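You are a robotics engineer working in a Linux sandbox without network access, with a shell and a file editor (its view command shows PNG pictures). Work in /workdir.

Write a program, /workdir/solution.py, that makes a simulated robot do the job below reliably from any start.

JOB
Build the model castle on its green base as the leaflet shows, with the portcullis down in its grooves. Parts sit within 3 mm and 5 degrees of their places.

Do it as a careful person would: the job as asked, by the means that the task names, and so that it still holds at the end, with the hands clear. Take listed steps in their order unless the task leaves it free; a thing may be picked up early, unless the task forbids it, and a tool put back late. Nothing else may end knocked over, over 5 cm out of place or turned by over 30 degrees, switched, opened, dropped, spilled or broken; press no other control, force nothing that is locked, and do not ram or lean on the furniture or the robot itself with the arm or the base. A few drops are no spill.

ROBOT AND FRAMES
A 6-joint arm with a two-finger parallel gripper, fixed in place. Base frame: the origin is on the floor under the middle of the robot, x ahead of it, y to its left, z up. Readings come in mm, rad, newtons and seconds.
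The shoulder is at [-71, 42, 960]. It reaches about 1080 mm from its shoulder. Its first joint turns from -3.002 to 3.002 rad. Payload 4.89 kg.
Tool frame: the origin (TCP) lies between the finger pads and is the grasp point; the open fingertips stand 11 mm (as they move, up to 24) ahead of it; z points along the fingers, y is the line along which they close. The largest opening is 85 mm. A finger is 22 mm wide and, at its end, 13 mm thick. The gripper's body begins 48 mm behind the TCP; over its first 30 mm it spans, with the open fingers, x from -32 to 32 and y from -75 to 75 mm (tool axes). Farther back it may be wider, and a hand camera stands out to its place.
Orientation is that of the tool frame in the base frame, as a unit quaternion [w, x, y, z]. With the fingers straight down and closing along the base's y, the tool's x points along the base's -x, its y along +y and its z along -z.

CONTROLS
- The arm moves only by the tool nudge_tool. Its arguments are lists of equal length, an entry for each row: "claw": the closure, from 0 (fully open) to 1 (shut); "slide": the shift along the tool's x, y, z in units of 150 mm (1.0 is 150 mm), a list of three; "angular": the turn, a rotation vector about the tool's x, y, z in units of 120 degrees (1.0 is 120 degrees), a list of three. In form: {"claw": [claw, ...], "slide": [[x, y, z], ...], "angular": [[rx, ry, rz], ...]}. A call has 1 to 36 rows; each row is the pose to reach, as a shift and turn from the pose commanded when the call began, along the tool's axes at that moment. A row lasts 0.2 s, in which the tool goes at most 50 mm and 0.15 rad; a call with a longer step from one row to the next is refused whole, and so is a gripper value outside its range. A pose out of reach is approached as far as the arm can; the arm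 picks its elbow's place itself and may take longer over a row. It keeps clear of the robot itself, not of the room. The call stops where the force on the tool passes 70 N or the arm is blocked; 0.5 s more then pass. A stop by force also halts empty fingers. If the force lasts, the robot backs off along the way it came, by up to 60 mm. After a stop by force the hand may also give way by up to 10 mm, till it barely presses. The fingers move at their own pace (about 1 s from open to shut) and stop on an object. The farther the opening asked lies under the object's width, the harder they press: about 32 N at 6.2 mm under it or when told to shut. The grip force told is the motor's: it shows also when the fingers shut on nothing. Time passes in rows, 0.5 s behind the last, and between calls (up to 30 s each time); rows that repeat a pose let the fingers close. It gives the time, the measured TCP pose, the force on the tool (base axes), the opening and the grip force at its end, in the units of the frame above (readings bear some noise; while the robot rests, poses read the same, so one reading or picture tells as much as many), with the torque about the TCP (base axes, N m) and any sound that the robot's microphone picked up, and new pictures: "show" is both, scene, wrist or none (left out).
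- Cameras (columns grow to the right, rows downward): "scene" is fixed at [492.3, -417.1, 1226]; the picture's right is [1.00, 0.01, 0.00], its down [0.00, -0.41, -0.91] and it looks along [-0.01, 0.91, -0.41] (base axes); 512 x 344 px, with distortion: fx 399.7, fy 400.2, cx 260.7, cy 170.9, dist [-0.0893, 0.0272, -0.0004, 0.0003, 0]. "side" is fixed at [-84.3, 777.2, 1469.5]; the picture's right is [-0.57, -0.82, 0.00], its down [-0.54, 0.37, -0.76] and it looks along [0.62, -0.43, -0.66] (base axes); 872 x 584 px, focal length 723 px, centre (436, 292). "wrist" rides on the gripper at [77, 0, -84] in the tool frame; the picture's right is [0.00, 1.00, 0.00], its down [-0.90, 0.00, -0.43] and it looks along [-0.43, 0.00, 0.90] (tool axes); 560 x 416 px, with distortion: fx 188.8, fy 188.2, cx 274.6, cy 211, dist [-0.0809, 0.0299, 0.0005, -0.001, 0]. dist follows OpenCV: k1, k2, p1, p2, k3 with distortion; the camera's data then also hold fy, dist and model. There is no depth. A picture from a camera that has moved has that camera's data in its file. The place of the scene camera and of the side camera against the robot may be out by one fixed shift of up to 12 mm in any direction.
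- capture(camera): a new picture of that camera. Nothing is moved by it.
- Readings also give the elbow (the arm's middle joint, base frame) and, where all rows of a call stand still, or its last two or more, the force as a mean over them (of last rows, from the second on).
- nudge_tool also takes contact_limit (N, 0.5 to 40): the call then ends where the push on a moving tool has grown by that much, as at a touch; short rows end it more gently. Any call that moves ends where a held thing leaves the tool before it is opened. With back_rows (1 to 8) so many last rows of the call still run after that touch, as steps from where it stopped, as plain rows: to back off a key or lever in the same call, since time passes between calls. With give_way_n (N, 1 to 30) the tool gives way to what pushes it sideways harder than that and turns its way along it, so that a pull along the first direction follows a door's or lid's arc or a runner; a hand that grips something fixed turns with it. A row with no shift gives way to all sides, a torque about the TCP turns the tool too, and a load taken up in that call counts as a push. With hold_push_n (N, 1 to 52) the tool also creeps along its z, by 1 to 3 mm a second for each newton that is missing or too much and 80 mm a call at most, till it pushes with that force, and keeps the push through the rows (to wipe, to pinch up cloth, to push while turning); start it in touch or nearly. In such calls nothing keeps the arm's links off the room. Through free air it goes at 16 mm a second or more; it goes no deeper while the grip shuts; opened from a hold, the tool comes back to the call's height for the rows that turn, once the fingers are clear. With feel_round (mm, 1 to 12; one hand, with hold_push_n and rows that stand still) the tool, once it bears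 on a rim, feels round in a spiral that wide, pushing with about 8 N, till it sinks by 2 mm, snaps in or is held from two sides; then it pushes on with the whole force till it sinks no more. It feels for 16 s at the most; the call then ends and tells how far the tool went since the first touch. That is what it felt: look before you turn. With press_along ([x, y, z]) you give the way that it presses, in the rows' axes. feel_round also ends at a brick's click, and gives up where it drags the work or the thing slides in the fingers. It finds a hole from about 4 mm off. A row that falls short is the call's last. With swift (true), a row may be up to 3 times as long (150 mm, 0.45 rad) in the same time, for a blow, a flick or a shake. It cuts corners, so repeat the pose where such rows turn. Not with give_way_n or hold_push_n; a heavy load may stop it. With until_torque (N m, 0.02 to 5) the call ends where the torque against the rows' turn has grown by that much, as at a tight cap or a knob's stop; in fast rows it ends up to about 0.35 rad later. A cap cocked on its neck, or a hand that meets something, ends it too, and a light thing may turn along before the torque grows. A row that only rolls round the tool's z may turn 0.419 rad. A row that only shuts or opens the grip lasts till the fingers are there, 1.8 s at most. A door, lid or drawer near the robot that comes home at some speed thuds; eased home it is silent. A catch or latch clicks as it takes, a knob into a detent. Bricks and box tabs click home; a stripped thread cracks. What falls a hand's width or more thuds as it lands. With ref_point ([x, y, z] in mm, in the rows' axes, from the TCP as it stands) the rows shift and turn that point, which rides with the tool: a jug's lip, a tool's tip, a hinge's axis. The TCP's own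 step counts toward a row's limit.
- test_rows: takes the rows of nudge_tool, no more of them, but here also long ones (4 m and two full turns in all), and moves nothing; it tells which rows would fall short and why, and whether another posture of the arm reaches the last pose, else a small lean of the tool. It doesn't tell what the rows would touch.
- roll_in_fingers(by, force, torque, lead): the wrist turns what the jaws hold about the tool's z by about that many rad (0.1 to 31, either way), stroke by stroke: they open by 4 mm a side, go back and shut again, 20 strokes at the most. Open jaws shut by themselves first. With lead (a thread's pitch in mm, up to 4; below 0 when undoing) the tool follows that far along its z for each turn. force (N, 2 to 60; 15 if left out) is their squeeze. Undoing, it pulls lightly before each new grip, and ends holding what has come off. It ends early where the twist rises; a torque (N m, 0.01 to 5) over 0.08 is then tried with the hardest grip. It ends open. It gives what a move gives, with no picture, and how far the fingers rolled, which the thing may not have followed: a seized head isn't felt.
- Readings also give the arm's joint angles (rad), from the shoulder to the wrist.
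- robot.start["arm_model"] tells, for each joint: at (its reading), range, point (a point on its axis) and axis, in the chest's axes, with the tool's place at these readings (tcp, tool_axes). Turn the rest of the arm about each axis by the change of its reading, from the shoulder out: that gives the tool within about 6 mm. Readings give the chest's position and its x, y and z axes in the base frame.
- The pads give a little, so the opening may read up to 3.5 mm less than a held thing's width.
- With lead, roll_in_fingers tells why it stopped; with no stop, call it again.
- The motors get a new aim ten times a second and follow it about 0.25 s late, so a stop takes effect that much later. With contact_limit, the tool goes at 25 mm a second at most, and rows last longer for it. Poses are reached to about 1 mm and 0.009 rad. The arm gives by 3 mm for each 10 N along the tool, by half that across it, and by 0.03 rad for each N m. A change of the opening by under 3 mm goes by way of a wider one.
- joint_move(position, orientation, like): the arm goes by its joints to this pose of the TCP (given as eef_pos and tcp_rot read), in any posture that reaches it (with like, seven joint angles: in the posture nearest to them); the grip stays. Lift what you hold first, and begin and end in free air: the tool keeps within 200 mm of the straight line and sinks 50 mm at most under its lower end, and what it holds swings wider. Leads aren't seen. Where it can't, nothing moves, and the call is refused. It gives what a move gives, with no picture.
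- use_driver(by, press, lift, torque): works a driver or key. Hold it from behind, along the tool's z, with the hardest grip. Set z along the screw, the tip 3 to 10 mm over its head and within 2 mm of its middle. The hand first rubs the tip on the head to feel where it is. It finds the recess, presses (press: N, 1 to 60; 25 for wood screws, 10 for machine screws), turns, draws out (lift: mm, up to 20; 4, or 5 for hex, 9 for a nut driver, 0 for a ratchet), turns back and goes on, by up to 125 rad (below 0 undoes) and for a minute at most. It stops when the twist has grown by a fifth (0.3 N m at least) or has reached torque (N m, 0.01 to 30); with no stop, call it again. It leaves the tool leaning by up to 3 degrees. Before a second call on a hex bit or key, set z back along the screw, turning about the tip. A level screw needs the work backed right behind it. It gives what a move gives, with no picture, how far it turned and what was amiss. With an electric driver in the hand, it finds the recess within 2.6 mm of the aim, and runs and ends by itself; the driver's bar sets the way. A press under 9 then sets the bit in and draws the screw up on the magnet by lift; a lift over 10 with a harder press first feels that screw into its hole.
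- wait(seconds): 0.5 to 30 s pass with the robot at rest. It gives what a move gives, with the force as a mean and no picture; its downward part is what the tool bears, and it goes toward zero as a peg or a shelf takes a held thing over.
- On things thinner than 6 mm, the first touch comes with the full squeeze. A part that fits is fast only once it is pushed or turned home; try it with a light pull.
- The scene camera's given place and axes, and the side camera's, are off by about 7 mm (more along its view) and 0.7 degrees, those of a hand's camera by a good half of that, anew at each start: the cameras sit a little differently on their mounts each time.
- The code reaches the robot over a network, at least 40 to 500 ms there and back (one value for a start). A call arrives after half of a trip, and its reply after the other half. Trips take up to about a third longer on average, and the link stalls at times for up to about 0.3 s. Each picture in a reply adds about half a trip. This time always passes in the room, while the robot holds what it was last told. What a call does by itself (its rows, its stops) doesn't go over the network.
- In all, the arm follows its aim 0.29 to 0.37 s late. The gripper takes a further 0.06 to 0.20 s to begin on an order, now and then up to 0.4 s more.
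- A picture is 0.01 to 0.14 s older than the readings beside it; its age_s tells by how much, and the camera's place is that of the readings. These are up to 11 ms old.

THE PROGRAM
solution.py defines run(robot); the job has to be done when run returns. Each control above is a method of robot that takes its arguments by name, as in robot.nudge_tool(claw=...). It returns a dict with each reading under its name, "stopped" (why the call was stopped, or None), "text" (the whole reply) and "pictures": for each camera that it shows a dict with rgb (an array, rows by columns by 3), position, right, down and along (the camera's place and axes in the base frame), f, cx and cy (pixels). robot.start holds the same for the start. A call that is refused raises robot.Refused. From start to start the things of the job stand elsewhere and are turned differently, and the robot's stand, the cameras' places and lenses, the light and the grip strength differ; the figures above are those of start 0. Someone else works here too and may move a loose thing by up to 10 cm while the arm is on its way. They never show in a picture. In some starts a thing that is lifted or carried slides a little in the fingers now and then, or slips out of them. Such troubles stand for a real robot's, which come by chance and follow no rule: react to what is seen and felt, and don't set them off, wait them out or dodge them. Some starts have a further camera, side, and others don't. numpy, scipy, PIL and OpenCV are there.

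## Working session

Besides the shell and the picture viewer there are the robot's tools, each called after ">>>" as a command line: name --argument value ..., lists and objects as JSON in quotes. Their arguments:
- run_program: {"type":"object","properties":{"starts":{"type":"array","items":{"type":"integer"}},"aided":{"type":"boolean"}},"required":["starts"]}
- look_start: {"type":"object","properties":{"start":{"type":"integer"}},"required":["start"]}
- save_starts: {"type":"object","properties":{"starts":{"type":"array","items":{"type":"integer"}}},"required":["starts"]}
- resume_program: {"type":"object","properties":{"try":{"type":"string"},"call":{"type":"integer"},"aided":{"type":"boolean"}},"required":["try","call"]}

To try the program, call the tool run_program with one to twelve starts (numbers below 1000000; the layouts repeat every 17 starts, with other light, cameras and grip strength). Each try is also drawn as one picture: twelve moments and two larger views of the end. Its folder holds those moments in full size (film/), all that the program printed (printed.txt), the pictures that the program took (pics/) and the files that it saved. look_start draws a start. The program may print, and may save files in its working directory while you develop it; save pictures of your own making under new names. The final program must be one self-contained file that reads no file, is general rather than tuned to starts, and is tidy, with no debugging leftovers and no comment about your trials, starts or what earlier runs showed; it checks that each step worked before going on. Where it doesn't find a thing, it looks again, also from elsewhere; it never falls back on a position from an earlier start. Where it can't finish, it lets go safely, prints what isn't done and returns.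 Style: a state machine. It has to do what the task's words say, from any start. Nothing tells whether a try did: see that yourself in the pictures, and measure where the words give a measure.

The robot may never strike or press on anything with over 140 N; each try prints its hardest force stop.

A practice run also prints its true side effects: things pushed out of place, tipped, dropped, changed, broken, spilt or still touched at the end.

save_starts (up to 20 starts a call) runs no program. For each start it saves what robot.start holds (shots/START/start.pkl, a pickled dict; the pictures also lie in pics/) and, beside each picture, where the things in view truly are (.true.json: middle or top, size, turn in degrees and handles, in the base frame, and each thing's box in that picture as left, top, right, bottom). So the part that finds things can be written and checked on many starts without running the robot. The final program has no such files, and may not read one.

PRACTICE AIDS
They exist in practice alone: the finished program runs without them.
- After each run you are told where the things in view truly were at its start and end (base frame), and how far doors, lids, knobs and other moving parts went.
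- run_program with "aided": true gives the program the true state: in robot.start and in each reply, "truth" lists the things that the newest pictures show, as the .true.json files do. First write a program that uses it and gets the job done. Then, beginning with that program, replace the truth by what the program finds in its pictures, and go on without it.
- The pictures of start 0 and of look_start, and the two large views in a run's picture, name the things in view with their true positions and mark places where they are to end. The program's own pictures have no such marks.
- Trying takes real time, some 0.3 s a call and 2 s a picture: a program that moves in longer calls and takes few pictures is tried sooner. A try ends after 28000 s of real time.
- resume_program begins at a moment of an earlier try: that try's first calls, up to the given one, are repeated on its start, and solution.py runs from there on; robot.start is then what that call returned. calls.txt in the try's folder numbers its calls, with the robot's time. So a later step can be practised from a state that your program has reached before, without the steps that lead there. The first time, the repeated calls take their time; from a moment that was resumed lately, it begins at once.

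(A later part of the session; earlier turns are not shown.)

```bash
cd /workdir/dev; cat src/65_plan*
```

```text
# ---------------------------------------------------------------- choosing grips and ways

@dataclass
class Pinch:
    """Where an upright shape is held: its width and height there, and how far the fingertips reach past that."""
    width: float
    height: float
    depth: float
    offsets: tuple = (0,)
    yaws: tuple = (0,)


PINCHES = {KEEP: Pinch(42, 54, 14, (0, -12, 12)), TALL_DRUM: Pinch(40, 36, 14), SHORT_DRUM: Pinch(41, 21, 14),
           LONG_WALL: Pinch(14, 24, 13, (0, -20, 20, -45, 45)), SHORT_WALL: Pinch(14, 24, 13, (0, -15, 15, -30, 30)),
           PIER: Pinch(18, 36, 14, (0, -5, 5, -15, 15), (0, math.pi)), PORTCULLIS: Pinch(4, 38, 14),
           LINTEL: Pinch(24, 12, 9, (0, -15, 15, -30, 30)), BATTLEMENT: Pinch(45, 9, 6.3), CONE: Pinch(44, 9, 6.3),
           ROOF: Pinch(48, 9, 6.3), TURRET: Pinch(22, 17, 12)}
LEANS = np.array([0, -8, 8, -16, 16, -24, 24, -32, 32, -40, 40]) * DEG


@dataclass
class Grip:
    """The tool's pose in a part's frame, and the part's width between the fingers."""
    tool: np.ndarray
    width: float
    cost: float = 0.0


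def grips(shape):
    """The ways to hold an upright shape. A leaning hand holds it nearer the pads' low edge, to clear the table."""
    pinch = PINCHES[shape]
    for yaw, offset, lean, shorter in product(pinch.yaws, pinch.offsets, LEANS, (0, 5) if pinch.depth > 10 else (0,)):
        for aside in (0, 5):
            depth = min(pinch.depth - shorter, (pinch.height - 2.5 - (11 - aside) * abs(math.sin(lean))) / math.cos(lean))
            if depth > 3.8:
                contact = downward((offset, 0, pinch.height), yaw) @ pose(axes=rotation([0, lean, 0]))
                yield Grip(contact @ pose((math.copysign(aside, lean), 0, depth - tip_ahead(pinch.width))), pinch.width,
                           4 * abs(lean) + abs(offset) / 30 + aside / 5 + shorter / 5)
                break


def quarter_turns(shape, axes, angles=(-math.pi / 2, math.pi / 2)):
    """The quarter turns of a resting shape about its level axes that the fingers can span: axis, angle, new axes."""
    return [(axis, angle, rotation(axes[:, axis] * angle) @ axes) for axis in range(3) for angle in angles
            if abs(axes[2, axis]) < 0.1 and np.ptp(shape.corners[:, axis]) < FULL_OPENING - 4]


def turns_to_stand(shape, axes, limit=2):
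    """How many quarter turns set a resting shape on its foot, or so nearly that it settles there."""
    if axes[2, 2] > 0.8:
        return 0
    return 1 + min((turns_to_stand(shape, new, limit - 1) for _, _, new in quarter_turns(shape, axes) if limit), default=math.inf)


def turning_grips(shape, axes, axis, angle):
    """The ways to hold a resting shape across one of its axes, aslant, so that the hand can turn it by the angle.

    Those that have the camera on top are preferred.
    """
    rests = [resting(shape, axes), resting(shape, rotation(axes[:, axis] * angle) @ axes)]
    low, high = shape.corners[:, axis].min(), shape.corners[:, axis].max()
    faces = [shape.skin[abs(shape.skin[:, axis] - end) < 1.5] for end in (low, high)]
    width, across = high - low, np.eye(3)[axis]
    hand, offsets = hand_skin(round(width + 3)), PINCHES[shape].offsets if axis else (0,)
    tips = np.array(list(product(np.arange(-shape.reach, shape.reach, 2.0), repeat=2)))
    for side, bias, offset in product((-1, 1), np.array([-7, 0, 7]) * DEG, offsets):
        ahead = rotation(across * (bias - angle / 2)) @ -axes[2]
        frame = pose(shape.middle + across * ((low + high) / 2 - shape.middle[axis]),
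                     np.c_[np.cross(side * across, ahead), side * across, ahead])
        on_pad = [((abs(off[..., 0]) < 9.5) & (abs(off[..., 1] + 17) < 14)).sum(1) / min(len(face), 14)
                  for face in faces for off in [apply(inverse(frame), face)[:, ::2] - tips[:, None]]]
        cover = np.minimum(np.minimum(*on_pad), 1)
        costs = 4 * (1 - cover) + np.linalg.norm(tips - [0, 10] - offset * frame[0, [0, 2]], axis=1) / 25 + abs(offset) / 12
        lowest = np.min([apply(rest @ frame, hand - UP * tip_ahead(width))[:, 2].min() + tips @ (rest @ frame)[2, [0, 2]] for rest in rests], 0)
        for i in sorted(np.flatnonzero((cover > 0.25) & (lowest > 1.6)), key=costs.__getitem__)[:40]:
            tool = frame @ pose((tips[i, 0], 0, tips[i, 1] - tip_ahead(width)))
            if clearance(shape.hull, apply(tool, hand)).min() > 1:
                yield Grip(tool, width, costs[i] + 8 * abs(bias) + 3 * (axes[2] @ tool[:3, 0] < -0.3))
                break


def righting_grips(shape, axes):
    """The grips by which a fallen shape can be turned nearer to standing, each with the axes that it then has."""
    return [(grip, new) for axis, angle, new in quarter_turns(shape, axes)
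            if turns_to_stand(shape, new, 1) < turns_to_stand(shape, axes) for grip in turning_grips(shape, axes, axis, angle)]


def symmetries(shape):
    period = shape.turn or 15 * DEG
    return [upright(0, 0, 0, period * k) for k in range(round(2 * math.pi / period))]


class Room:
    """How much level room there is round points near a place: to the known things, and to the clutter."""
    LEVELS = np.r_[0:140:4, 140:281:20]

    def __init__(self, scene, place, without=None):
        self.chart, self.table = scene.chart_around(place, 270, 1.5), scene.table
        self.fields = np.array([[distance_to(heights > level, self.chart) for level in self.LEVELS]
                                for heights in scene.heights(self.chart, without)], np.float16)

    def around(self, points):
        x, y = np.clip(np.round(self.chart.cells(points)), 0, self.chart.size[0] - 1).astype(int).T
        level = np.searchsorted(self.LEVELS, points[:, 2] - self.table - 1.5) - 1
        return np.where(level < 0, 0, self.fields[:, np.maximum(level, 0), y, x]).min(1).astype(float)

    def stance(self, tool, width, via=(0, 0, 0)):
        """How good the tool's pose is for closing or opening the fingers on a part of this width."""
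        stretch, _, roll, joints = posture(tool)
        if not (reachable(tool) and reachable(shifted(tool, UP * 70)) and -tool[2, 2] > math.cos(MAX_LEAN)) \
                or self.around(joints - UP * JOINT_RADIUS)[0] < JOINT_RADIUS:
            return NO_STANCE
        best = NO_STANCE
        strain = 0.3 * (roll / 2) ** 2 + 2 * (abs(roll) > 2.7) + max(0, stretch - 785) / 12
        for margin in (11, 7.5, 4.5, 2.5):
            opening = min(FULL_OPENING, round(width + 2 * margin))
            known, clutter = self.around(apply(tool, hand_skin(opening)))
            if np.any(via):
                known = min(known, self.around(apply(shifted(tool, via), hand_skin(round(width))))[0])
            cost = strain + 22 / min(margin, known + 0.01) + 10 / max(min(clutter, 15), 2)
            if known > 1.4 and cost < best.cost:
                best = Stance(tool, opening, cost)
            if min(known, clutter) > margin:
                break
        return best

    def best_stance(self, place, shape, grip, via=(0, 0, 0)):
        """The best stance for this grip on a shape at a place, among the turns that leave the shape as it is."""
        return min((self.stance(place @ turn @ grip.tool, grip.width, via) for turn in symmetries(shape)), key=cost_of)


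@dataclass
class Stance:
    """A pose of the tool at a part, with the opening at which it comes and goes."""
    tool: np.ndarray
    opening: float
    cost: float


NO_STANCE = Stance(np.eye(4), 0, math.inf)
cost_of = attrgetter("cost")


@dataclass
class Errand:
    """A part to fetch, and how. With a rest, it is first to be set down again, resting so."""
    part: Thing
    pick: Stance
    width: float
    cost: float
    rest: np.ndarray = None
    views: list = field(default_factory=list)


DETOUR = 18.0  # the cost of setting a part down and gripping it anew


def plan_errand(scene, parts, slot):
    """The best way to take one of the parts: straight to the slot, or else to a better place and pose on the table."""
    place, shape = scene.place_of(slot), slot.shape
    room, via = Room(scene, place[:3, 3]), scene.base.pose[:3, :3] @ slot.via
    place_costs = [room.best_stance(place, shape, grip, via).cost for grip in grips(shape)]
    detour = min(place_costs) + DETOUR
    errands = [Errand(parts[0], NO_STANCE, 0, math.inf)]
    for part in parts:
        room, axes = Room(scene, part.middle, without=part), part.pose[:3, :3]
        for grip, cost in zip(grips(shape), place_costs) if turns_to_stand(shape, axes) == 0 else ():
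            pick = room.best_stance(part.pose, shape, grip)
            errands.append(Errand(part, pick, grip.width, grip.cost + pick.cost + min(cost, detour), np.eye(4) if cost > detour else None))
        if turns_to_stand(shape, axes):
            lifting = [(grip, axes) for axis, _, _ in quarter_turns(shape, axes, [0]) for grip in turning_grips(shape, axes, axis, 0)]
            for grip, new in righting_grips(shape, axes) + lifting:
                pick = room.stance(part.pose @ grip.tool, grip.width)
                cost = grip.cost + pick.cost + detour + DETOUR * turns_to_stand(shape, new)
                errands.append(Errand(part, pick, grip.width, cost, resting(shape, new)))
    return min(errands, key=cost_of)


def free_spots(scene, part, count):
    """The roomiest spots on the table that are near a part and well within reach."""
    places = scene.chart.places(scene.chart.all_cells())
    room = distance_to((np.maximum(*scene.heights(scene.chart)) > 1) | (scene.table_top == 0), scene.chart)
    merit = np.minimum(room, part.shape.reach + 35) - 0.05 * np.linalg.norm(places - part.middle, axis=2) \
        - 0.3 * np.maximum(np.linalg.norm((places - FIRST_AXIS) * LEVEL, axis=2) - 680, 0) - 999 * (room < 12)
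    for _ in range(count):
        cell = cv2.minMaxLoc(merit)[3]
        yield scene.chart.places(cell)
        cv2.circle(merit, cell, 25, -999, -1)


def plan_set_down(scene, load, rest, urgent):
    """The stance and the place for putting the held part down, resting so: on a free spot, or right below if that is urgent."""
    part, grip = load.part, load.grip
    if part.shape is PORTCULLIS and scene.holder:
        place = shifted(scene.holder.pose, UP * HOLDER_FLOOR)
        stance = Room(scene, place[:3, 3]).best_stance(place, PORTCULLIS, grip)
        return stance, stance.tool @ load.in_hand
    below = np.r_[part.middle[:2], scene.table]
    spots = [below] if urgent and sample(scene.table_top, scene.chart.cells(below)) else []
    hand = np.vstack([hand_skin(round(grip.width)), hand_skin(min(FULL_OPENING, round(grip.width + 22)))])
    spare = max(0, 2.0 - apply(rest @ grip.tool, hand)[:, 2].min())
    onward, choices = righting_grips(part.shape, rest[:3, :3]), [(NO_STANCE, rest)]
    for spot in [*spots, *free_spots(scene, part, 4 if urgent else 8)]:
        room = Room(scene, spot)
        for turn in np.arange(-180, 180, 15) * DEG:
            place = upright(*spot, heading(part.pose @ inverse(rest)) + turn) @ rest
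            stance = room.stance(shifted(place @ grip.tool, UP * spare), grip.width)
            free = room.around(apply(place, part.shape.skin) + 3 * UP).min()
            if free > 2.5 and stance.cost < math.inf:
                effort = (np.linalg.norm(spot - below) + 60 * abs(turn)) * (0.2 if urgent else 0.003)
                effort += min([g.cost + room.stance(place @ g.tool, g.width).cost for g, _ in onward] + [99 * bool(onward)])
                choices.append((Stance(stance.tool, stance.opening, stance.cost + 60 / min(free, 30) + effort), place))
    return min(choices, key=lambda choice: choice[0].cost)


def plan_way(scene, start, goal, body, floor, margin):
    """Poses over everything from above start to above goal, for the points of body (in the tool's frame).

    The body stays floor over the table and margin over things. The way bends round the leaflets where that keeps it lower.
    """
    heights = cv2.dilate(np.maximum(*scene.heights(scene.chart)), cv2.getStructuringElement(cv2.MORPH_ELLIPSE, (15, 15)))
    heights = np.maximum(heights + margin, floor) + scene.table
    ways = []
    for end, back in product((start, goal), (0, 90, 180)):
        bend = shifted(end, -back * scene.chart.origin[:3, 1])
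        poses = [start, *between(start, bend, 14), *between(bend, goal, 14)] if back else [start, *between(start, goal, 14)]
        needs = np.array([p[2, 3] + max(0, (sample(heights, scene.chart.cells(points)) - points[:, 2]).max())
                          for p in poses for points in [apply(p, body)]])
        needs = np.minimum(np.maximum.accumulate(needs), np.maximum.accumulate(needs[::-1])[::-1])
        along = np.r_[0, np.cumsum([gap(p, q) + 60 * angle_between(p, q) for p, q in zip(poses, poses[1:])])]
        levels = (needs - 0.6 * np.abs(along[:, None] - along)).max(1)
        poses = [shifted(p, UP * (level - p[2, 3])) for p, level in zip(poses, levels)]
        drawn_in = max(gap(p, within_reach(p)) for p in poses)
        ways.append((levels.max() + 0.25 * along[-1] + 8 * drawn_in + 1000 * (not all(reachable(within_reach(p)) for p in poses)), poses))
    return [within_reach(p) for p in min(ways, key=lambda way: way[0])[1]]
```

```bash
cd /workdir/dev; cat src/70_job*
```

```text
# ---------------------------------------------------------------- the job

class State(Enum):
    LOCATE = "find the base"
    CALIBRATE = "calibrate the hand camera on the base"
    SURVEY = "find the parts"
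    PLAN = "choose the next part"
    SEARCH = "find a missing part"
    APPROACH = "go to the part"
    GRASP = "pick the part up"
    LIFT = "lift the part"
    CARRY = "carry the part to its place"
    SEAT = "seat the part"
    RELEASE = "let go of the part"
    SET_DOWN = "set the part down for a new grip"
    INSPECT = "check the castle"
    GIVE_UP = "give up"
    DONE = "done"


TOUCH = 4.5  # the growth of force that ends a guarded move
MAX_VISITS = 9  # of one state for one part
# Views of the base for calibration: where in its frame, and the hand's yaw, pitch and roll in degrees.
CALIBRATION_VIEWS = [((0, -20, 110), 60, 20, 0), ((-20, -20, 125), 30, 0, 0), ((-20, 20, 110), -30, 0, 0),
                     ((0, 0, 110), -90, 0, 22), ((0, 30, 125), -90, 0, 0), ((0, 0, 110), -90, 0, -22),
                     ((20, 20, 110), -150, 0, 0), ((20, -20, 125), 150, 0, 0)]
SURVEY_VIEWS = [((x, 0, 170), 180) for x in range(390, -400, -85)] + [((x, 190, 170), 0) for x in range(-500, 280, 85)]


def facing_out(place, height, turn=0.0):
    """The tool's pose over a place, with its camera looking away from the robot but for turn."""
    return within_reach(downward(place + UP * height, math.atan2(*(FIRST_AXIS - place)[1::-1]) + turn))


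class Builder:
    """The state machine: each state is a method that does its step, checks it, and returns the next state."""

    def __init__(self, robot):
        self.robot, self.arm = robot, Arm(robot)
        self.camera = Camera(self.arm)
        self.visits, self.trouble = Counter(), None
        self.base = self.scene = self.slot = self.errand = self.load = None
        self.place = self.turn = None  # the stance at the slot, and which of its like turns the part has there
        self.last_seen = None  # where a part went missing

    def run(self):
        state = State.LOCATE
        while state is not State.DONE:
            log(f"[{self.robot.n}] {self.arm.reply['time']:.0f}s", state.name, self.slot and self.slot.shape.name, state=self)
            self.visits[state, self.slot] += 1
            if self.visits[state, self.slot] > MAX_VISITS and state is not State.PLAN:
                state = self.fail(f"I could not {state.value}")
            try:
                state = getattr(self, state.name.lower())()
            except self.robot.Refused as refusal:
                state = State.DONE if state is State.GIVE_UP else self.fail(f"a move was refused: {refusal}")

    def fail(self, trouble):
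        self.trouble = trouble
        return State.GIVE_UP

    def attempt(self, state):
        """How often this state has been entered for the present part before."""
        return self.visits[state, self.slot] - 1

    # -------- getting about

    def travel(self, goal):
        """Goes up, over everything, and to the goal or above it; returns a picture from where it got to."""
        arm, span = self.arm, max(self.arm.opening, FULL_OPENING * (1 - self.arm.claw))
        body = np.vstack([hand_skin(round(span))[::2], [(0, y, tip_ahead(span)) for y in np.linspace(-span / 2, span / 2, 7)]])
        if self.load:
            body = np.vstack([body, apply(self.load.in_hand, self.load.shape.skin[::3])])
            way, options = plan_way(self.scene, arm.pose, goal, body, 22, 25), {"contact_limit": TOUCH}
        else:
            way, options = plan_way(self.scene, arm.pose, goal, body, 88, 16), {}
        if way[0][2, 3] > arm.pose[2, 3] + 4 and \
                not arm.move(shifted(arm.pose, UP * min(70, way[0][2, 3] - arm.pose[2, 3])), way[0], stride=25, **options):
            return self.camera.look()
        return self.camera.look(*way[1:], stride=32, **options)

    def rise(self, height):
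        return self.arm.move(within_reach(shifted(self.arm.pose, UP * height)), stride=20)

    def let_go(self, opening):
        """Opens the fingers and draws them up clear of the part, which it returns."""
        arm, part, self.load = self.arm, self.load.part, None
        arm.set_opening(opening)
        arm.move(shifted(arm.pose, UP * (part.corners[:, 2].max() + 6 - apply(arm.pose, hand_skin(opening))[:, 2].min())), stride=14)
        return part

    # -------- finding out where things are

    def locate(self):
        """Finds the base in the fixed cameras' pictures and then from above, else by sweeping the hand camera."""
        fixed = [View(self.robot.capture(camera=name)["pictures"][name]) for name in self.robot.start["pictures"] if name != "wrist"]
        guess, _ = find_base(fixed, (450, 150, TABLE_GUESS), 600, 5)
        sweep = [FIRST_AXIS * LEVEL + [520 * math.cos(a), 520 * math.sin(a), TABLE_GUESS] for a in np.arange(60, -61, -24) * DEG]
        for place, height in [(guess[:3, 3], 260)] + [(place, 330) for place in sweep]:
            self.arm.move(shifted(self.arm.pose, UP * max(0, TABLE_GUESS + height - self.arm.pose[2, 3])))
            found, match = find_base([self.camera.look(facing_out(place, height))], place, 150, 2.5)
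            log("  base", found[:3, 3].round(), round(heading(found) / DEG), round(match, 2))
            if match > 0.72:
                self.base = Thing(BASE, found)
                return State.CALIBRATE
        return State.LOCATE

    def calibrate(self):
        base, views = self.base, []
        self.camera.mount = self.camera.nominal
        for place, yaw, pitch, roll in CALIBRATION_VIEWS:
            tool = downward(apply(base.pose, place), heading(base.pose) + yaw * DEG) @ pose(axes=rotation(np.array([roll, pitch, 0]) * DEG))
            if reachable(tool):
                views.append(self.camera.look(tool))
        likeness = calibrate(self.camera, views, base)
        agreement = best_fit(base, [base.pose, base.pose @ upright(0, 0, 0, math.pi)], views, widths=(3, 2.5, 1.5, 0.9))
        log("  calibrated", round(likeness, 2), round(agreement, 2), base.pose[:3, 3].round(1), round(heading(base.pose) / DEG, 1))
        if likeness < 0.82 or agreement < 0.7:
            return State.LOCATE
        self.camera.learn_colours(views, base)
        self.scene = Scene(base)
        return State.SURVEY

    def survey(self):
        scene = self.scene
        tools = [within_reach(downward(apply(scene.base.pose, place), heading(scene.base.pose) + yaw * DEG)) for place, yaw in SURVEY_VIEWS]
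        views = [self.camera.look(tool) for tool in tools if reachable(tool)]
        scan = Scan(scene.chart, views)
        scene.fixed += scan.leaflets()
        scene.find_missing(scan)
        scene.map_the_rest(views)
        log("  survey", len(scene.fixed), len(scene.loose), truth=self)
        return State.PLAN

    def search(self):
        """Looks for missing parts: round the place where one went missing, then over the whole table."""
        scene, attempt = self.scene, self.attempt(State.SEARCH)
        self.arm.set_opening(FULL_OPENING)
        if self.last_seen is not None:
            middle, self.last_seen = np.r_[self.last_seen[:2], scene.table], None
            chart = scene.chart_around(middle, 220, 2.0)
            tools = [facing_out(middle + 55 * np.array([math.cos(a), math.sin(a), 0]), 160, turn * DEG)
                     for a, turn in zip(np.arange(5) * 72 * DEG, (-100, -50, 0, 50, 100))]
        else:
            chart, frame = scene.chart, scene.chart.origin @ upright(520, 180, 0)
            tools = [within_reach(downward(apply(frame, np.add(place, (-40 * (attempt % 2), 35 * (attempt % 3 - 1), 0))),
                                           heading(frame) + yaw * DEG)) for place, yaw in SURVEY_VIEWS]
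        views = [self.travel(tool) for tool in tools if reachable(tool)]
        scene.review(Scan(chart, views))
        log("  search", [(s.name, scene.missing(s)) for s in FINDING_ORDER if scene.missing(s)], truth=self)
        return State.SEARCH if chart is not scene.chart and any(map(scene.missing, FINDING_ORDER)) else State.PLAN

    # -------- building

    def plan(self):
        scene = self.scene
        self.slot = next((slot for slot in scene.slots if not slot.part), None)
        if not self.slot:
            return State.INSPECT
        parts = [part for part in scene.loose if part.shape is self.slot.shape]
        if not parts or self.last_seen is not None:
            return State.SEARCH
        self.errand = plan_errand(scene, parts, self.slot)
        log("  errand", apply(inverse(scene.base.pose), self.errand.part.pose[:3, 3]).round(), "cost", round(self.errand.cost, 1), "open", self.errand.pick.opening, "lean", round(180 - tilt(self.errand.pick.tool) / DEG), "NOTE detour" * (self.errand.rest is not None))
        if self.errand.cost == math.inf:
            return self.fail(f"there is no way to take hold of the {self.slot.shape.name}")
        return State.APPROACH

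    def lose(self, part):
        """Notes that a part is not where it was thought to be."""
        self.scene.loose = [other for other in self.scene.loose if other is not part]
        self.last_seen, self.load = part.middle, None
        return State.SEARCH

    def follow(self, view):
        """Refits the part that is being fetched to its pictures, and keeps the grip on it; returns whether it is there."""
        part, pick, views = self.errand.part, self.errand.pick, self.errand.views
        before, others = part.pose, self.scene.others(part)
        views.append(view)
        agreement = best_fit(part, [before], views, others, freedom=ON_TABLE / 4)
        log("  follow", round(agreement, 2), round(gap(before, part.pose), 1), round(angle_between(before, part.pose) / DEG, 1), "col", round(colour_match(part, [view], others), 2), "bare", round(bare_share(part, [view], others), 2))
        pick.tool = part.pose @ inverse(before) @ pick.tool
        return gap(before, part.pose) < 5 and agreement > 0.5 + 0.6 * bare_share(part, [view], others)

    def approach(self):
        self.arm.claw = claw_for(self.errand.pick.opening)
        view = self.travel(self.errand.pick.tool)
        moved = self.scene.moved([view])
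        if moved:
            return self.lose(moved[0])
        return State.GRASP if self.follow(view) else self.lose(self.errand.part)

    def grasp(self):
        arm, part, pick = self.arm, self.errand.part, self.errand.pick
        lowest = apply(pick.tool, hand_skin(pick.opening))[:, 2].min()
        above = shifted(pick.tool, UP * (part.corners[:, 2].max() + 5 - lowest))
        arm.settle(shifted(pick.tool, UP * min(70, arm.pose[2, 3] - pick.tool[2, 3])), within=2.5)
        clear = arm.settle(above, 1.5, contact_limit=TOUCH) and arm.move(shifted(pick.tool, UP * 1.5), contact_limit=TOUCH)
        if not clear or not self.follow(self.camera.look()) or not arm.settle(pick.tool, 0.7, contact_limit=TOUCH):
            log("  no grasp", arm.stopped, arm.miss(pick.tool).round(1))
            self.rise(70)
            return self.lose(part)
        arm.set_opening(0)
        log("  closed", arm.opening, self.errand.width, arm.miss(pick.tool).round(1), arm.force)
        if abs(arm.opening + 1 - self.errand.width) > 3.5:
            arm.set_opening(pick.opening)
            self.rise(70)
            return self.lose(part)
        view, miss = self.camera.look(), arm.miss(pick.tool)
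        part.pose = view.tool @ inverse(shifted(pick.tool, -pick.tool[:3, 0] * (pick.tool[:3, 0] @ miss) - UP * miss[2])) @ part.pose
        before = part.pose
        agreement = fit(part, [view], self.scene.others(part), ON_TABLE / 25, widths=NARROW)
        log("  gripped", round(agreement, 2), ((part.pose - before)[:3, 3] @ view.tool[:3, :3]).round(1), round(angle_between(part.pose, before) / DEG, 1))
        self.scene.loose.remove(part)
        self.load = Load(arm, part, view)
        return State.LIFT

    def check_load(self, view):
        """The state that has to follow if the held part has dropped or slid, else None."""
        if self.load.is_gone:
            log("  dropped", self.load.shape.name, (self.load.part.middle - self.errand.part.middle).round())
            return self.lose(self.load.part)
        return None if self.load.track(view, self.scene.things) else State.SET_DOWN

    def lift(self):
        view = self.camera.look(shifted(self.arm.pose, UP * 20), contact_limit=TOUCH)
        return self.check_load(view) or (State.CARRY if self.errand.rest is None else State.SET_DOWN)

    def look_at_castle(self, views):
        """Refits the castle, and the parts that are to bear the next; returns whether it is about where it was."""
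        scene, load = self.scene, [self.load.part] if self.load else []
        before = scene.base.pose
        agreement = scene.refit_castle(views, load, freedom=ON_TABLE / 5)
        log("  castle", round(agreement, 2), (scene.base.pose - before)[:2, 3].round(1), round(wrap(heading(scene.base.pose) - heading(before)) / DEG, 1))
        if agreement < 0.5:
            scene.move_castle(find_base(views, before[:3, 3], 130, 2)[0])
            scene.refit_castle(views, load, widths=(3, 2.5, 1.5, 0.9))
        return gap(before, scene.base.pose) < 4

    def tool_at(self, height, aside=0.0):
        """The tool's pose that has the held part this high over its seat, and aside by this share of the slot's via."""
        shift = UP * height + self.scene.base.pose[:3, :3] @ self.slot.via * aside
        return shifted(self.scene.place_of(self.slot), shift) @ self.turn @ self.load.grip.tool

    def carry(self):
        scene, slot, load = self.scene, self.slot, self.load
        place = scene.place_of(slot)
        self.place = Room(scene, place[:3, 3]).best_stance(place, slot.shape, load.grip, scene.base.pose[:3, :3] @ slot.via)
        if self.place.cost == math.inf:
            log("  NOTE no room")
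            return State.SET_DOWN
        self.turn = inverse(place) @ self.place.tool @ load.in_hand
        goal = self.tool_at(slot.depth + 30, 1)
        view = self.travel(goal)
        if mishap := self.check_load(view):
            return mishap
        if gap(view.tool, within_reach(goal)) > 15:
            log("  NOTE carry stopped", gap(view.tool, goal))
            self.rise(20)
            return State.CARRY
        return State.SEAT if self.look_at_castle([view]) else State.CARRY

    def seat(self):
        """Brings the part just over its peg, looks again, and tries there and in a ring round it till the part sinks in."""
        arm, slot, attempt = self.arm, self.slot, self.attempt(State.SEAT)
        foot, over = self.load.in_hand[:3, 3], slot.depth + 3
        arm.settle(self.tool_at(-arm.miss(self.tool_at(0), foot)[2], 1), 1.5, foot)
        clear = arm.move(self.tool_at(over + 2, 1), contact_limit=TOUCH) and arm.settle(self.tool_at(over, 0.5), 1.2, foot, contact_limit=TOUCH)
        log("  NOTE blocked" * (not clear), quiet=clear)
        view = self.camera.look()
        if mishap := self.check_load(view):
            return mishap
        if self.look_at_castle([view]) and clear:
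            ring = [(1.3 + 1.2 * (attempt % 2)) * np.array([math.cos(a), math.sin(a), 0]) for a in np.arange(6) * 120.0 * DEG + np.repeat([0, 60 * DEG], 3)]
            for aim in [np.zeros(3), *ring]:
                arm.settle(shifted(self.tool_at(slot.depth + 1.8), aim), 0.45, self.load.in_hand[:3, 3], contact_limit=TOUCH)
                log("  over", (-arm.miss(self.tool_at(0), self.load.in_hand[:3, 3]) @ self.scene.base.pose[:3, :3]).round(1), arm.stopped and "STOP")
                if self.press() and not self.load.is_gone:
                    return State.RELEASE
                if self.load.is_gone:
                    return self.lose(self.load.part)
        self.rise(25)
        return State.SET_DOWN if attempt % 2 else State.CARRY

    def press(self):
        """Lowers the part till it is home, easing it where it binds; returns whether it got there."""
        arm, slot, foot, binds = self.arm, self.slot, self.load.in_hand[:3, 3], 0
        while binds < 5:
            miss = arm.miss(self.tool_at(-3), foot)
            aside = 0.12 * arm.force * LEVEL if binds else 0.5 * miss * LEVEL * (miss[2] > 3 - slot.depth)
            free = arm.move(shifted(arm.pose, aside + UP * max(miss[2], -12)), stride=4, contact_limit=TOUCH + binds) \
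                and arm.force[2] < TOUCH + binds
            height = -arm.miss(self.tool_at(0), foot)[2]
            log("  press", (-arm.miss(self.tool_at(0), foot) @ self.scene.base.pose[:3, :3]).round(1), (arm.force @ self.scene.base.pose[:3, :3]).round(1), "free" if free else "stop")
            if height < (0.5 if free else slot.slack if binds else 1.2):
                return True
            if not free and height > slot.depth - 1.2:
                return False
            binds += not free
        arm.move(shifted(arm.pose, UP * (slot.depth + 2 - height)), stride=5)
        return False

    def release(self):
        """Lets go, and measures the part from two sides."""
        arm, scene, slot = self.arm, self.scene, self.slot
        slot.part = self.let_go(self.place.opening)
        slot.part.pose = scene.place_of(slot) @ self.turn
        views = [self.camera.look(shifted(arm.pose, UP * 25), stride=25)]
        views.append(self.travel(shifted(arm.pose, -80 * unit(arm.pose[:3, 0] * LEVEL))))
        self.look_at_castle(views)
        log(" ", truth=self)
        return State.PLAN if scene.is_seated(slot, views) else State.INSPECT

    def set_down(self):
        """Puts the held part on the table, or back in its holder, and has it found again there."""
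        arm, load, rest = self.arm, self.load, self.errand.rest
        stance, place = plan_set_down(self.scene, load, np.eye(4) if rest is None else rest, urgent=rest is None)
        if stance.cost == math.inf:
            return self.fail(f"there is no room to set the {load.shape.name} down")
        log("  set down at", apply(inverse(self.scene.base.pose), stance.tool[:3, 3]).round(), round(stance.cost, 1))
        if gap(load.part.pose, place) > 8 or angle_between(arm.pose, stance.tool) > 25 * DEG:
            view = self.travel(stance.tool)
            if self.check_load(view) is State.SEARCH:
                return State.SEARCH
        goal = place @ load.grip.tool
        arm.settle(shifted(goal, UP * max(-arm.miss(goal)[2], 3)), 1.0, contact_limit=TOUCH)
        touched = not arm.move(shifted(goal, -UP * 16), stride=6, contact_limit=TOUCH)
        log("  set down", touched, arm.miss(goal).round(1))
        if load.is_gone:
            return self.lose(load.part)
        if not touched or arm.miss(goal)[2] < -18:
            self.rise(25)
            return State.SET_DOWN
        part = self.let_go(stance.opening)
        part.pose = place
        self.scene.loose.append(part)
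        self.last_seen = part.middle
        return State.SEARCH

    def inspect(self):
        """Measures the castle from all round. A part that is not in its place counts as loose again."""
        scene = self.scene
        self.arm.set_opening(FULL_OPENING)
        views = [self.travel(facing_out(apply(scene.base.pose, (x, y, 0)), 175, turn * DEG))
                 for x, y, turn in ((-40, 20, -120), (-30, -40, -40), (0, -70, 0), (30, -40, 40), (40, 20, 120))]
        self.look_at_castle(views)
        for slot in scene.uncovered():
            if not scene.is_seated(slot, views):
                scene.loose.append(slot.part)
                self.last_seen, slot.part = slot.part.middle, None
        if not all(slot.part for slot in scene.slots):
            return State.PLAN
        self.arm.move(facing_out(scene.base.pose[:3, 3], 300))
        print("The castle is built.")
        return State.DONE

    def give_up(self):
        """Lowers a held part till it rests, lets go, backs off, and tells what is not done."""
        if self.load:
            self.set_down()
        if self.load:
            self.arm.move(shifted(self.arm.pose, UP * (self.scene.table - 2 - self.load.part.corners[:, 2].min())), contact_limit=TOUCH)
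            self.let_go(min(FULL_OPENING, round(self.load.width + 12)))
        self.rise(max(0, TABLE_GUESS + 280 - self.arm.pose[2, 3]))
        slots = self.scene.slots if self.scene else castle_plan()
        print(f"Stopped, since {self.trouble}. Not built in:", ", ".join(slot.shape.name for slot in slots if not slot.part))
        return State.DONE


def run(robot):
    Builder(robot).run()
```

```bash
cd /workdir/dev; cat src/50_base* src/55_find* src/60_scene*
```

```text
# ---------------------------------------------------------------- finding the base, and calibrating on it

TABLE_GUESS = 740.0


def greenness(tones):
    return 0.25 * tones[..., 2] - 0.8 * tones[..., 1]


def find_base(views, around, span, step):
    """The pose at which the lawn's pattern best matches the views, and the match (1 is perfect)."""
    chart = Chart(upright(*around), (-span - 170,) * 2, (span + 170,) * 2, step)
    window = Chart(np.eye(4), (-170, -170), (170, 170), step)
    maps = [chart.flatten(view, view.tones, PLATE) for view in views]
    green = sum((greenness(tones) - np.median(greenness(view.tones))) * shown for (tones, shown), view in zip(maps, views))
    green = np.clip(green / (sum(shown for _, shown in maps) + 1e-3), 0.05, 0.4)
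    best = (-1.0, None)
    for yaw in np.arange(-180, 180, 1.5 * step) * DEG:
        x, y, _ = (window.places(window.all_cells()) @ rotation(UP * yaw)).transpose(2, 0, 1)
        lawn = (abs(x) < 115) & (abs(y) < 90) & ((abs(x) > 85) | (abs(y) > 60)) & ((abs(x) > 16) | (y > 0))
        area = (abs(x) < 135) & (abs(y) < 110)
        pattern = ((lawn - lawn[area].mean()) * area).astype(np.float32)
        match, mean, square = (cv2.matchTemplate(image, kernel, cv2.TM_CCORR) for image, kernel in
                               ((green, pattern / np.linalg.norm(pattern)), (green, np.float32(area)), (green ** 2, np.float32(area))))
        _, score, _, cell = cv2.minMaxLoc(match / np.sqrt(np.maximum(square - mean ** 2 / area.sum(), 0) + 1e-3 * area.sum()))
        best = max(best, (score, upright(*(chart.places(cell) + [170, 170, 0]), yaw)), key=lambda pair: pair[0])
    return best[1], best[0]


def texture(tones, shown, scale):
    """The pattern at one scale, freed of shadows; at coarse scales that of the lawn."""
    image = greenness(tones) if scale > 2.5 else tones[..., 0]
    image = blur(image * shown, scale) / (blur(shown, scale) + 1e-3) - blur(image * shown, 3 * scale) / (blur(shown, 3 * scale) + 1e-3)
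    return image / np.sqrt(blur(image ** 2 * shown, 10) / (blur(shown, 10) + 1e-3) + 1e-5)


def calibrate(camera, views, base):
    """Adjusts the camera's mount and the base's height till the lawn and yard look the same in all views.

    Returns how alike they then look (1 is perfect).
    """
    likeness = 0.0
    for scale in (6, 6, 4, 4, 3, 3, 2, 2, 1.4, 1.4, 1, 1, 1):
        chart = Chart(base.pose, (-112, -87), (112, 87), 1.0)
        points = chart.places(chart.all_cells(), PLATE)
        flat = clearance(BASE.table, apply(inverse(base.pose), points.reshape(-1, 3)) + 4 * UP) > 3.9
        flat = cv2.erode(np.float32(flat.reshape(points.shape[:2])), np.ones((5, 5), np.uint8))
        maps = [chart.flatten(view, view.tones, PLATE) for view in views]
        images = np.array([texture(tones, shown, scale) for tones, shown in maps])
        weights = np.array([cv2.erode(shown, np.ones((7, 7), np.uint8)) * flat for _, shown in maps])
        shares = weights / (weights.sum(0) + 1e-3)
        mean = (images * shares).sum(0)
        dy, dx = ((np.gradient(images, axis=axis) * shares).sum(0) for axis in (1, 2))
        rise = np.dstack([dx, dy, 0 * dx]) @ base.pose[:3, :3].T
        jacobian = []
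        for view in views:
            ray = points - view.eye
            across = rise - UP * ((rise * ray).sum(-1) / ray[..., 2])[..., None]
            jacobian.append(np.dstack([across @ view.pose[:3, :3], np.cross(ray, across) @ view.pose[:3, :3] / 200, -across[..., 2]]))
        jacobian = np.array(jacobian)
        jacobian -= (jacobian * shares[..., None]).sum(0)
        rows = (jacobian * weights[..., None]).reshape(-1, 7)
        step = np.linalg.solve(rows.T @ rows + 20 / scale ** 2 * np.eye(7), rows.T @ (images - mean).ravel())
        camera.mount = camera.mount @ pose(step[:3], rotation(step[3:6] / 200))
        base.pose = shifted(base.pose, UP * step[6])
        for view in views:
            view.pose = view.tool @ camera.mount
        likeness = float((mean ** 2 * weights).sum() / (images ** 2 * weights).sum())
    return likeness


# ---------------------------------------------------------------- finding parts

# For each material: its chroma (with the pegs as white) and how far it may be from that.
COLOURS = {"pale": (0.02, 0.03, 0.13), "slate": (0.05, 0.06, 0.14), "stone": (0.10, 0.12, 0.18), "wood": (0.36, 0.42, 0.25),
           "dark": (0.45, 0.33, 0.25), "brown": (0.58, 0.26, 0.25), "red": (1.4, 0.25, 0.95), "blue": (-0.6, -0.7, 0.5),
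           "gold": (0.2, 0.3, 1.5), "lawn": (-0.1, 0.6, 0.6)}


def faces_seen(thing, view, others):
    """The pixels of the thing's skin, and which of them the view shows."""
    points, normals = thing.skin, thing.shape.skin_normal @ thing.pose[:3, :3].T
    return view.project(points), ((unit(view.eye - points) * normals).sum(1) > 0.3) & in_sight(view, points + 0.5 * normals, [thing, *others])


def colour_match(thing, views, others=()):
    """How much of the thing's visible surface has the colour it should, in warmer or cooler light; each material counts."""
    wanted = np.array([COLOURS[m] for m in thing.shape.skin_material])
    warmths = np.array([-0.2, -0.1, 0, 0.1])[:, None, None]
    seen, right = np.zeros(len(wanted)), np.zeros((len(warmths), len(wanted)))
    for view in views:
        pixels, shown = faces_seen(thing, view, others)
        chroma = np.mean([sample(view.tones, pixels + d) for d in product((-0.7, 0.7), repeat=2)], 0)[:, 1:]
        seen += shown
        right += shown * (np.linalg.norm(chroma - warmths - wanted[:, :2], axis=2) < wanted[:, 2])
    groups = [thing.shape.skin_material == m for m in set(thing.shape.skin_material)]
    return float(sum(right[:, g].sum(1) / math.sqrt(seen[g].sum() + 1) for g in groups).max()
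                 / (sum(seen[g].sum() / math.sqrt(seen[g].sum() + 1) for g in groups) + 1))


def bare_share(thing, views, others=()):
    """How much of the thing's visible surface looks like bare table."""
    bare = [sample(view.free, pixels)[shown] for view in views for pixels, shown in [faces_seen(thing, view, others)]]
    return float(sum(part.sum() for part in bare) / (sum(map(len, bare)) + 15))


def best_views(thing, views, count=5):
    """The nearest views that show most of the thing."""
    points = thing.skin[::7]
    shown = [view for view in views if view.shows(view.project(points)).mean() > 0.6]
    return sorted(shown, key=lambda view: np.linalg.norm(view.eye - thing.middle))[:count]


def template(shape, rest):
    """What a resting shape should leave on the charts: (kind of plane, height, points, values) for each."""
    points, ways, weights = shape.edges(apply(inverse(rest), (0.1, 0.2, 5000)))
    points, ways = apply(rest, points), ways @ rest[:3, :3].T
    weights = weights * np.hypot(ways[:, 0], ways[:, 1]) ** 2 * np.where(points[:, 2] < 1.5, 0.25, 1)
    heights = (np.round(points[:, 2] / 3) * 3).astype(int)
    levels = sorted(set(heights), key=lambda h: -weights[heights == h].sum())[:3]
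    values = -weights * np.exp(2j * np.arctan2(ways[:, 1], ways[:, 0])) / weights[np.isin(heights, levels)].sum()
    terms = [(edge_plane, h, points[heights == h], values[heights == h]) for h in levels]
    span = np.arange(-shape.reach - 35, shape.reach + 35, 2.0)
    for height in (6, 6 * round(apply(rest, shape.corners)[:, 2].max() * 0.11)):
        grid = np.array([(x, y, height) for x in span for y in span])
        distance = clearance(shape.hull, apply(inverse(rest), grid))
        inside, ring = distance < -0.5, (distance > 4) & (distance < 10)
        values = 0.2 * (inside / max(inside.sum(), 1) - ring / max(ring.sum(), 1))
        terms.append((filled_plane, height, grid[inside | ring], values[inside | ring]))
    return terms


class Scan:
    """Scores every place and turn of a shape against what several views show of the table."""

    def __init__(self, chart, views):
        self.chart, self.views, self.spectra = chart, views, {}
        self.size = tuple(next_fast_len(n + 40) for n in chart.size[::-1])

    def spectrum(self, kind, height):
        if (kind, height) not in self.spectra:
            plane = blur(kind(self.chart, self.views, height), 0.7)
            plane = plane if plane.ndim == 2 else plane[..., 0] + np.complex64(1j) * plane[..., 1]
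            self.spectra[kind, height] = fft2(plane, self.size)
        return self.spectra[kind, height]

    def peaks(self, terms, yaws, count, allowed):
        """The poses at which a template scores best, with their scores."""
        best, best_yaw = np.zeros((2, *allowed.shape), np.float32)
        for yaw in yaws:
            product = 0
            for kind, height, points, values in terms:
                cells = np.round(apply(upright(0, 0, 0, yaw), points)[:, :2] / self.chart.step).astype(int)
                kernel = np.zeros(self.size, np.complex64)
                np.add.at(kernel, (cells[:, 1], cells[:, 0]), values * np.exp(2j * yaw * (kind is edge_plane)))
                product = product + self.spectrum(kind, height) * fft2(kernel).conj()
            score = ifft2(product).real[:best.shape[0], :best.shape[1]] * allowed
            best_yaw[score > best] = yaw
            best = np.maximum(best, score)
        found = []
        for _ in range(count):
            _, score, _, cell = cv2.minMaxLoc(best)
            found.append((pose(self.chart.places(cell), self.chart.origin[:3, :3]) @ upright(0, 0, 0, best_yaw[cell[::-1]]), score))
            cv2.circle(best, cell, round(16 / self.chart.step), 0, -1)
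        return found

    def leaflets(self):
        """The leaflets that stand behind the chart's middle, found by their lower right corners."""
        points = np.array([(x, y, 0.0) for x in range(-190, 30, 2) for y in range(-12, 26, 2)])
        x, y, _ = points.T
        zones = [(x < -2) & (y > 2), (x < -2) & (y < -2), (x > -25) & (x < -2) & (y > 2), (x > 6) & (y > 2)]
        values = sum(sign * zone / zone.sum() for sign, zone in zip((0.6, -0.6, 0.4, -0.4), zones))
        allowed = self.chart.all_cells()[..., 1] > 0.5 * self.chart.size[1]
        peaks = self.peaks([(filled_plane, 0, points, values)], np.arange(-14, 15, 1.5) * DEG, 8, allowed)
        boards = [Thing(LEAFLET, place) for place, score in peaks if score > 0.45]
        agreement = {board: fit(board, self.views, widths=(4, 3, 2, 1)) for board in boards}
        for board in (board for board in boards if 0.5 < agreement[board] < 0.7):
            starts = [board.pose @ upright(x, 0, 0) for x in (0, -60, -40, -20, 20, 40, 60)]
            agreement[board] = best_fit(board, starts, self.views, widths=(4, 3, 2, 1))
        found = []
        for board in sorted(boards, key=agreement.get, reverse=True):
            log("leaflet", apply(inverse(self.chart.origin), board.pose[:3, 3]).round(), round(agreement[board], 2), quiet=True)
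            if agreement[board] > 0.66 and all(gap(board.pose, other.pose) > 400 for other in found):
                found.append(board)
        return found

    def parts(self, shape, count, known, rests=(np.eye(4),)):
        """Up to count things of this shape, apart from the known things, in any of these resting poses."""
        allowed = distance_to(relief(self.chart, known) > 1, self.chart) > 6
        guesses, merits, found = [], {}, []
        for rest in rests:
            period = shape.turn if tilt(rest) < 0.01 else 2 * math.pi
            yaws = np.linspace(0, period, max(1, round(period * shape.reach / 3.5)), endpoint=False)
            guesses += [(score, Thing(shape, place @ rest)) for place, score in self.peaks(template(shape, rest), yaws, 70, allowed)]
        for rank, (score, thing) in enumerate(sorted(guesses, key=lambda pair: -pair[0])):
            if score < 0.2 or (rank > count + 2 and sum(merits[one] > 0.97 for one in found) == count):
                break
            views = best_views(thing, self.views)
            if fit(thing, views, known) > 0.45 and colour_match(thing, views, known) > 0.4:
                merits[thing] = refit(thing, views, known) + 0.2 * colour_match(thing, views, known) + 0.2 * score
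                found = []
                for one in sorted(merits, key=merits.get, reverse=True):
                    if merits[one] > 0.88 and len(found) < count and not any(overlap(one, other) for other in [*known, *found]):
                        found.append(one)
        log("  ", shape.name, [(round(merits[t], 2), t in found) for t in sorted(merits, key=merits.get, reverse=True)[:count + 2]], quiet=True)
        return found


def refit(thing, views, others):
    """Fits a resting thing, also trying the poses that its rows of merlons could be mistaken for."""
    starts = [thing.pose]
    if thing.shape in (LONG_WALL, SHORT_WALL, LINTEL, PIER):
        starts += [thing.pose @ upright(x, 0, 0) for x in (-13, -6, 6, 13)]
    if thing.shape is PIER:
        starts += [thing.pose @ upright(x, 0, 0, math.pi) for x in (-8, 0, 8)]
    if thing.shape is BATTLEMENT and abs(thing.pose[2, 2]) > 0.5:
        starts += [thing.pose @ upright(0, 0, 0, a * DEG) for a in (15, 30)]
    level = apply(thing.pose, thing.shape.corners)[:, 2].min()
    return best_fit(thing, [start for start in starts if abs(apply(start, thing.shape.corners)[:, 2].min() - level) < 1], views, others)


def rests_of(shape):
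    """The poses in which a shape can rest: upright first, then fallen."""
    return [resting(shape, rotation(np.array(turn) * DEG)) for turn in [(0, 0, 0), *FALLS[shape]]]


def support(thing, views, others):
    """Fits the thing, and returns by how many pixels' worth its edges show better than they would by chance."""
    agreement = fit(thing, views, others) - 0.5 * bare_share(thing, views, others)
    return (agreement - 0.5) * sum(edge_profiles(thing, view, others)[2].sum() for view in views)


def rivals(thing):
    """The thing in each way that it could rest on its spot, square to how it seems to rest."""
    x, y, _ = thing.pose[:3, np.argmin(abs(thing.pose[2, :2]))]
    spot = (*thing.middle[:2], thing.corners[:, 2].min())
    return [Thing(thing.shape, upright(*spot, math.atan2(y, x) + turn * DEG) @ rest)
            for rest in rests_of(thing.shape) for turn in (0, 90, 180, 270)]


def confirm(thing, views, others):
    """Returns whether the views bear out how the thing seems to rest; if they don't, it gets the best rival's pose."""
    supports = {rival: support(rival, views, others) for rival in rivals(thing)}
    best, own = max(supports, key=supports.get), support(Thing(thing.shape, thing.pose), views, others)
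    log("  confirm", thing.shape.name, round(tilt(thing.pose) / DEG), round(own), [(round(tilt(r.pose) / DEG), round(supports[r])) for r in sorted(supports, key=supports.get, reverse=True)[:6]])
    if supports[best] < 1.15 * own:
        return True
    thing.pose = best.pose
    return False


def overlap(thing, other):
    """Whether two things would have to reach into each other."""
    if np.linalg.norm(thing.middle - other.middle) > thing.shape.reach + other.shape.reach:
        return False
    return any(clearance(a.shape.hull, apply(inverse(a.pose) @ b.pose, b.shape.skin - 1.5 * b.shape.skin_normal)).min() < -1.4
               for a, b in ((thing, other), (other, thing)))


# ---------------------------------------------------------------- what is known of the table

FINDING_ORDER = (CONE, SHORT_DRUM, TURRET, TALL_DRUM, KEEP, PORTCULLIS, BATTLEMENT, ROOF, LINTEL, LONG_WALL, PIER, SHORT_WALL)

ON_PEG = np.array([1.5, 1.5, 0.4, 0.012, 0.012, 0.04])  # freedom of a seated part
OFF_PEG = np.array([2, 2, 2, 0.03, 0.03, 0.05])  # and of one that may not be


class Scene:
    """The base with what is built on it, the loose parts, and everything that is to be left alone."""

    def __init__(self, base):
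        self.base, self.slots = base, castle_plan()
        self.loose, self.fixed, self.holder = [], [], None
        self.chart = Chart(base.pose, (-520, -180), (400, 460), 2.0)
        self.table = base.pose[2, 3]
        self.clutter = np.zeros(self.chart.size[::-1], np.float32)  # heights of things that belong to no model
        self.table_top = np.zeros(self.chart.size[::-1], np.uint8)

    @property
    def built(self):
        return [slot.part for slot in self.slots if slot.part]

    @property
    def things(self):
        return [self.base, *self.built, *self.loose, *self.fixed]

    def place_of(self, slot):
        """Where a slot's part is to go, given the play of the parts that bear it."""
        play = [apply(under.part.pose, UP * under.shape.height) - apply(self.base.pose @ under.seat, UP * under.shape.height)
                for under in slot.on]
        return shifted(self.base.pose @ slot.seat, sum(play) / max(len(play), 1) * LEVEL)

    def missing(self, shape):
        """How many parts of this shape are neither built in nor found."""
        return sum(slot.shape is shape and not slot.part for slot in self.slots) - sum(part.shape is shape for part in self.loose)

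    def find_missing(self, scan, fallen=False):
        """Looks in the scan for all missing parts: standing, or also fallen."""
        for shape in FINDING_ORDER:
            if shape is PORTCULLIS and self.missing(shape):
                for both in scan.parts(PORTCULLIS_IN_HOLDER, 1, self.others(self.holder)):
                    self.fixed = [t for t in self.fixed if t is not self.holder]
                    self.holder = Thing(HOLDER, both.pose)
                    self.fixed.append(self.holder)
                    self.loose.append(Thing(PORTCULLIS, shifted(both.pose, UP * HOLDER_FLOOR)))
            if self.missing(shape) and (fallen or shape is not PORTCULLIS):
                self.loose += scan.parts(shape, self.missing(shape), self.things, rests_of(shape)[:None if fallen else 1])

    def moved(self, views):
        """The loose parts in whose places the views show bare table."""
        near = [part for part in self.loose if min(np.linalg.norm(view.eye - part.middle) for view in views) < 330]
        return [part for part in near if bare_share(part, best_views(part, views), self.others(part)) > 0.45]

    def review(self, scan):
        """Brings the loose parts up to date with a scan: those that no longer fit are looked for like missing ones."""
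        doubtful, moved, known = [], self.moved(scan.views), list(self.loose)
        for part in self.loose:
            views, trial = [v for v in best_views(part, scan.views) if np.linalg.norm(v.eye - part.middle) < 330], Thing(part.shape, part.pose)
            if len(views) > 1 and part not in moved:
                agreement = best_fit(trial, [part.pose], views, self.others(part))
                log("  review", part.shape.name, len(views), round(agreement, 2), round(gap(trial.pose, part.pose), 1), quiet=True)
                if agreement > 0.66:
                    part.pose = trial.pose
                else:
                    doubtful.append(part)
        self.loose = [part for part in self.loose if part not in doubtful + moved]
        self.find_missing(scan, fallen=True)
        for part in self.loose:
            if part not in known and part.shape is not PORTCULLIS:
                confirm(part, best_views(part, scan.views), self.others(part))
        for part in doubtful:
            if self.missing(part.shape) and not any(overlap(part, other) for other in self.loose):
                self.loose.append(part)

    def map_the_rest(self, views):
        """Maps the part of the table that the kit stands on, and the small things that no model explains."""
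        outline = self.chart.cells(np.vstack([thing.corners for thing in [self.base, *self.loose]]))
        cv2.fillConvexPoly(self.table_top, cv2.convexHull(outline.astype(np.int32)), 1)
        solid = np.cumprod([carved_plane(self.chart, views, height) for height in range(3, 76, 9)], axis=0, dtype=np.uint8)
        known = distance_to(relief(self.chart, self.things) > 1, self.chart) < 9
        count, labels, boxes, _ = cv2.connectedComponentsWithStats(
            cv2.morphologyEx(solid[0] * ~known, cv2.MORPH_OPEN, np.ones((4, 4), np.uint8)))
        heights = cv2.dilate(solid.sum(0, dtype=np.float32) * 9, np.ones((3, 3), np.uint8))
        self.clutter[:] = 0
        for label in range(1, count):
            blob = labels == label
            if boxes[label, cv2.CC_STAT_AREA] * self.chart.step ** 2 < 9000 and heights[blob].max() > 20:
                self.clutter[blob] = heights[blob]

    def heights(self, chart, without=None):
        """The height of the known things, and of the clutter, over each cell of a chart."""
        return (relief(chart, [thing for thing in self.things if thing is not without]),
                sample(self.clutter, self.chart.cells(chart.places(chart.all_cells()))))

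    def chart_around(self, place, span, step):
        x, y, _ = apply(inverse(self.chart.origin), place)
        return Chart(self.chart.origin, (x - span, y - span), (x + span, y + span), step)

    def others(self, *things):
        return [thing for thing in self.things if thing not in things]

    def refit_castle(self, views, others=(), **options):
        """Fits the base, with all that is built on it, to the views; returns the agreement."""
        return fit(self.base, views, [*self.loose, *others], riders=self.built, **options)

    def move_castle(self, to):
        motion = to @ inverse(self.base.pose)
        for thing in [self.base, *self.built]:
            thing.pose = motion @ thing.pose

    def uncovered(self):
        """The slots whose parts are built in and have nothing over them."""
        built = [slot for slot in self.slots if slot.part]
        return [slot for slot in built if not any(gap(slot.seat, other.seat) < 42 and other.seat[2, 3] > slot.seat[2, 3] for other in built)]

    def is_seated(self, slot, views):
        """Measures a built-in part in the views, and returns whether it sits in its place."""
        part, others, seat = slot.part, self.others(slot.part), self.base.pose @ slot.seat
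        free = Thing(part.shape, part.pose)
        agreement = best_fit(free, [shifted(part.pose, UP * height) for height in (0, 4, 7.5)], views, others, freedom=OFF_PEG)
        off = inverse(seat) @ free.pose
        distance = np.linalg.norm(apply(off, part.shape.middle) - part.shape.middle)
        angle = math.hypot(tilt(off), wrap(heading(off), part.shape.turn) if part.shape.turn else 0)
        seated = agreement > 0.55 + 0.6 * bare_share(free, views, others) and distance < 3 and angle < 5 * DEG
        log("  placed" if seated else "  NOTE off", part.shape.name, round(agreement, 2), ((free.middle - apply(seat, part.shape.middle)) @ self.base.pose[:3, :3]).round(1), round(angle / DEG, 1))
        if seated:
            fit(part, views, others, ON_PEG / (5 if part.shape is PORTCULLIS else 1), widths=NARROW)
        else:
            part.pose = free.pose
        return seated
```

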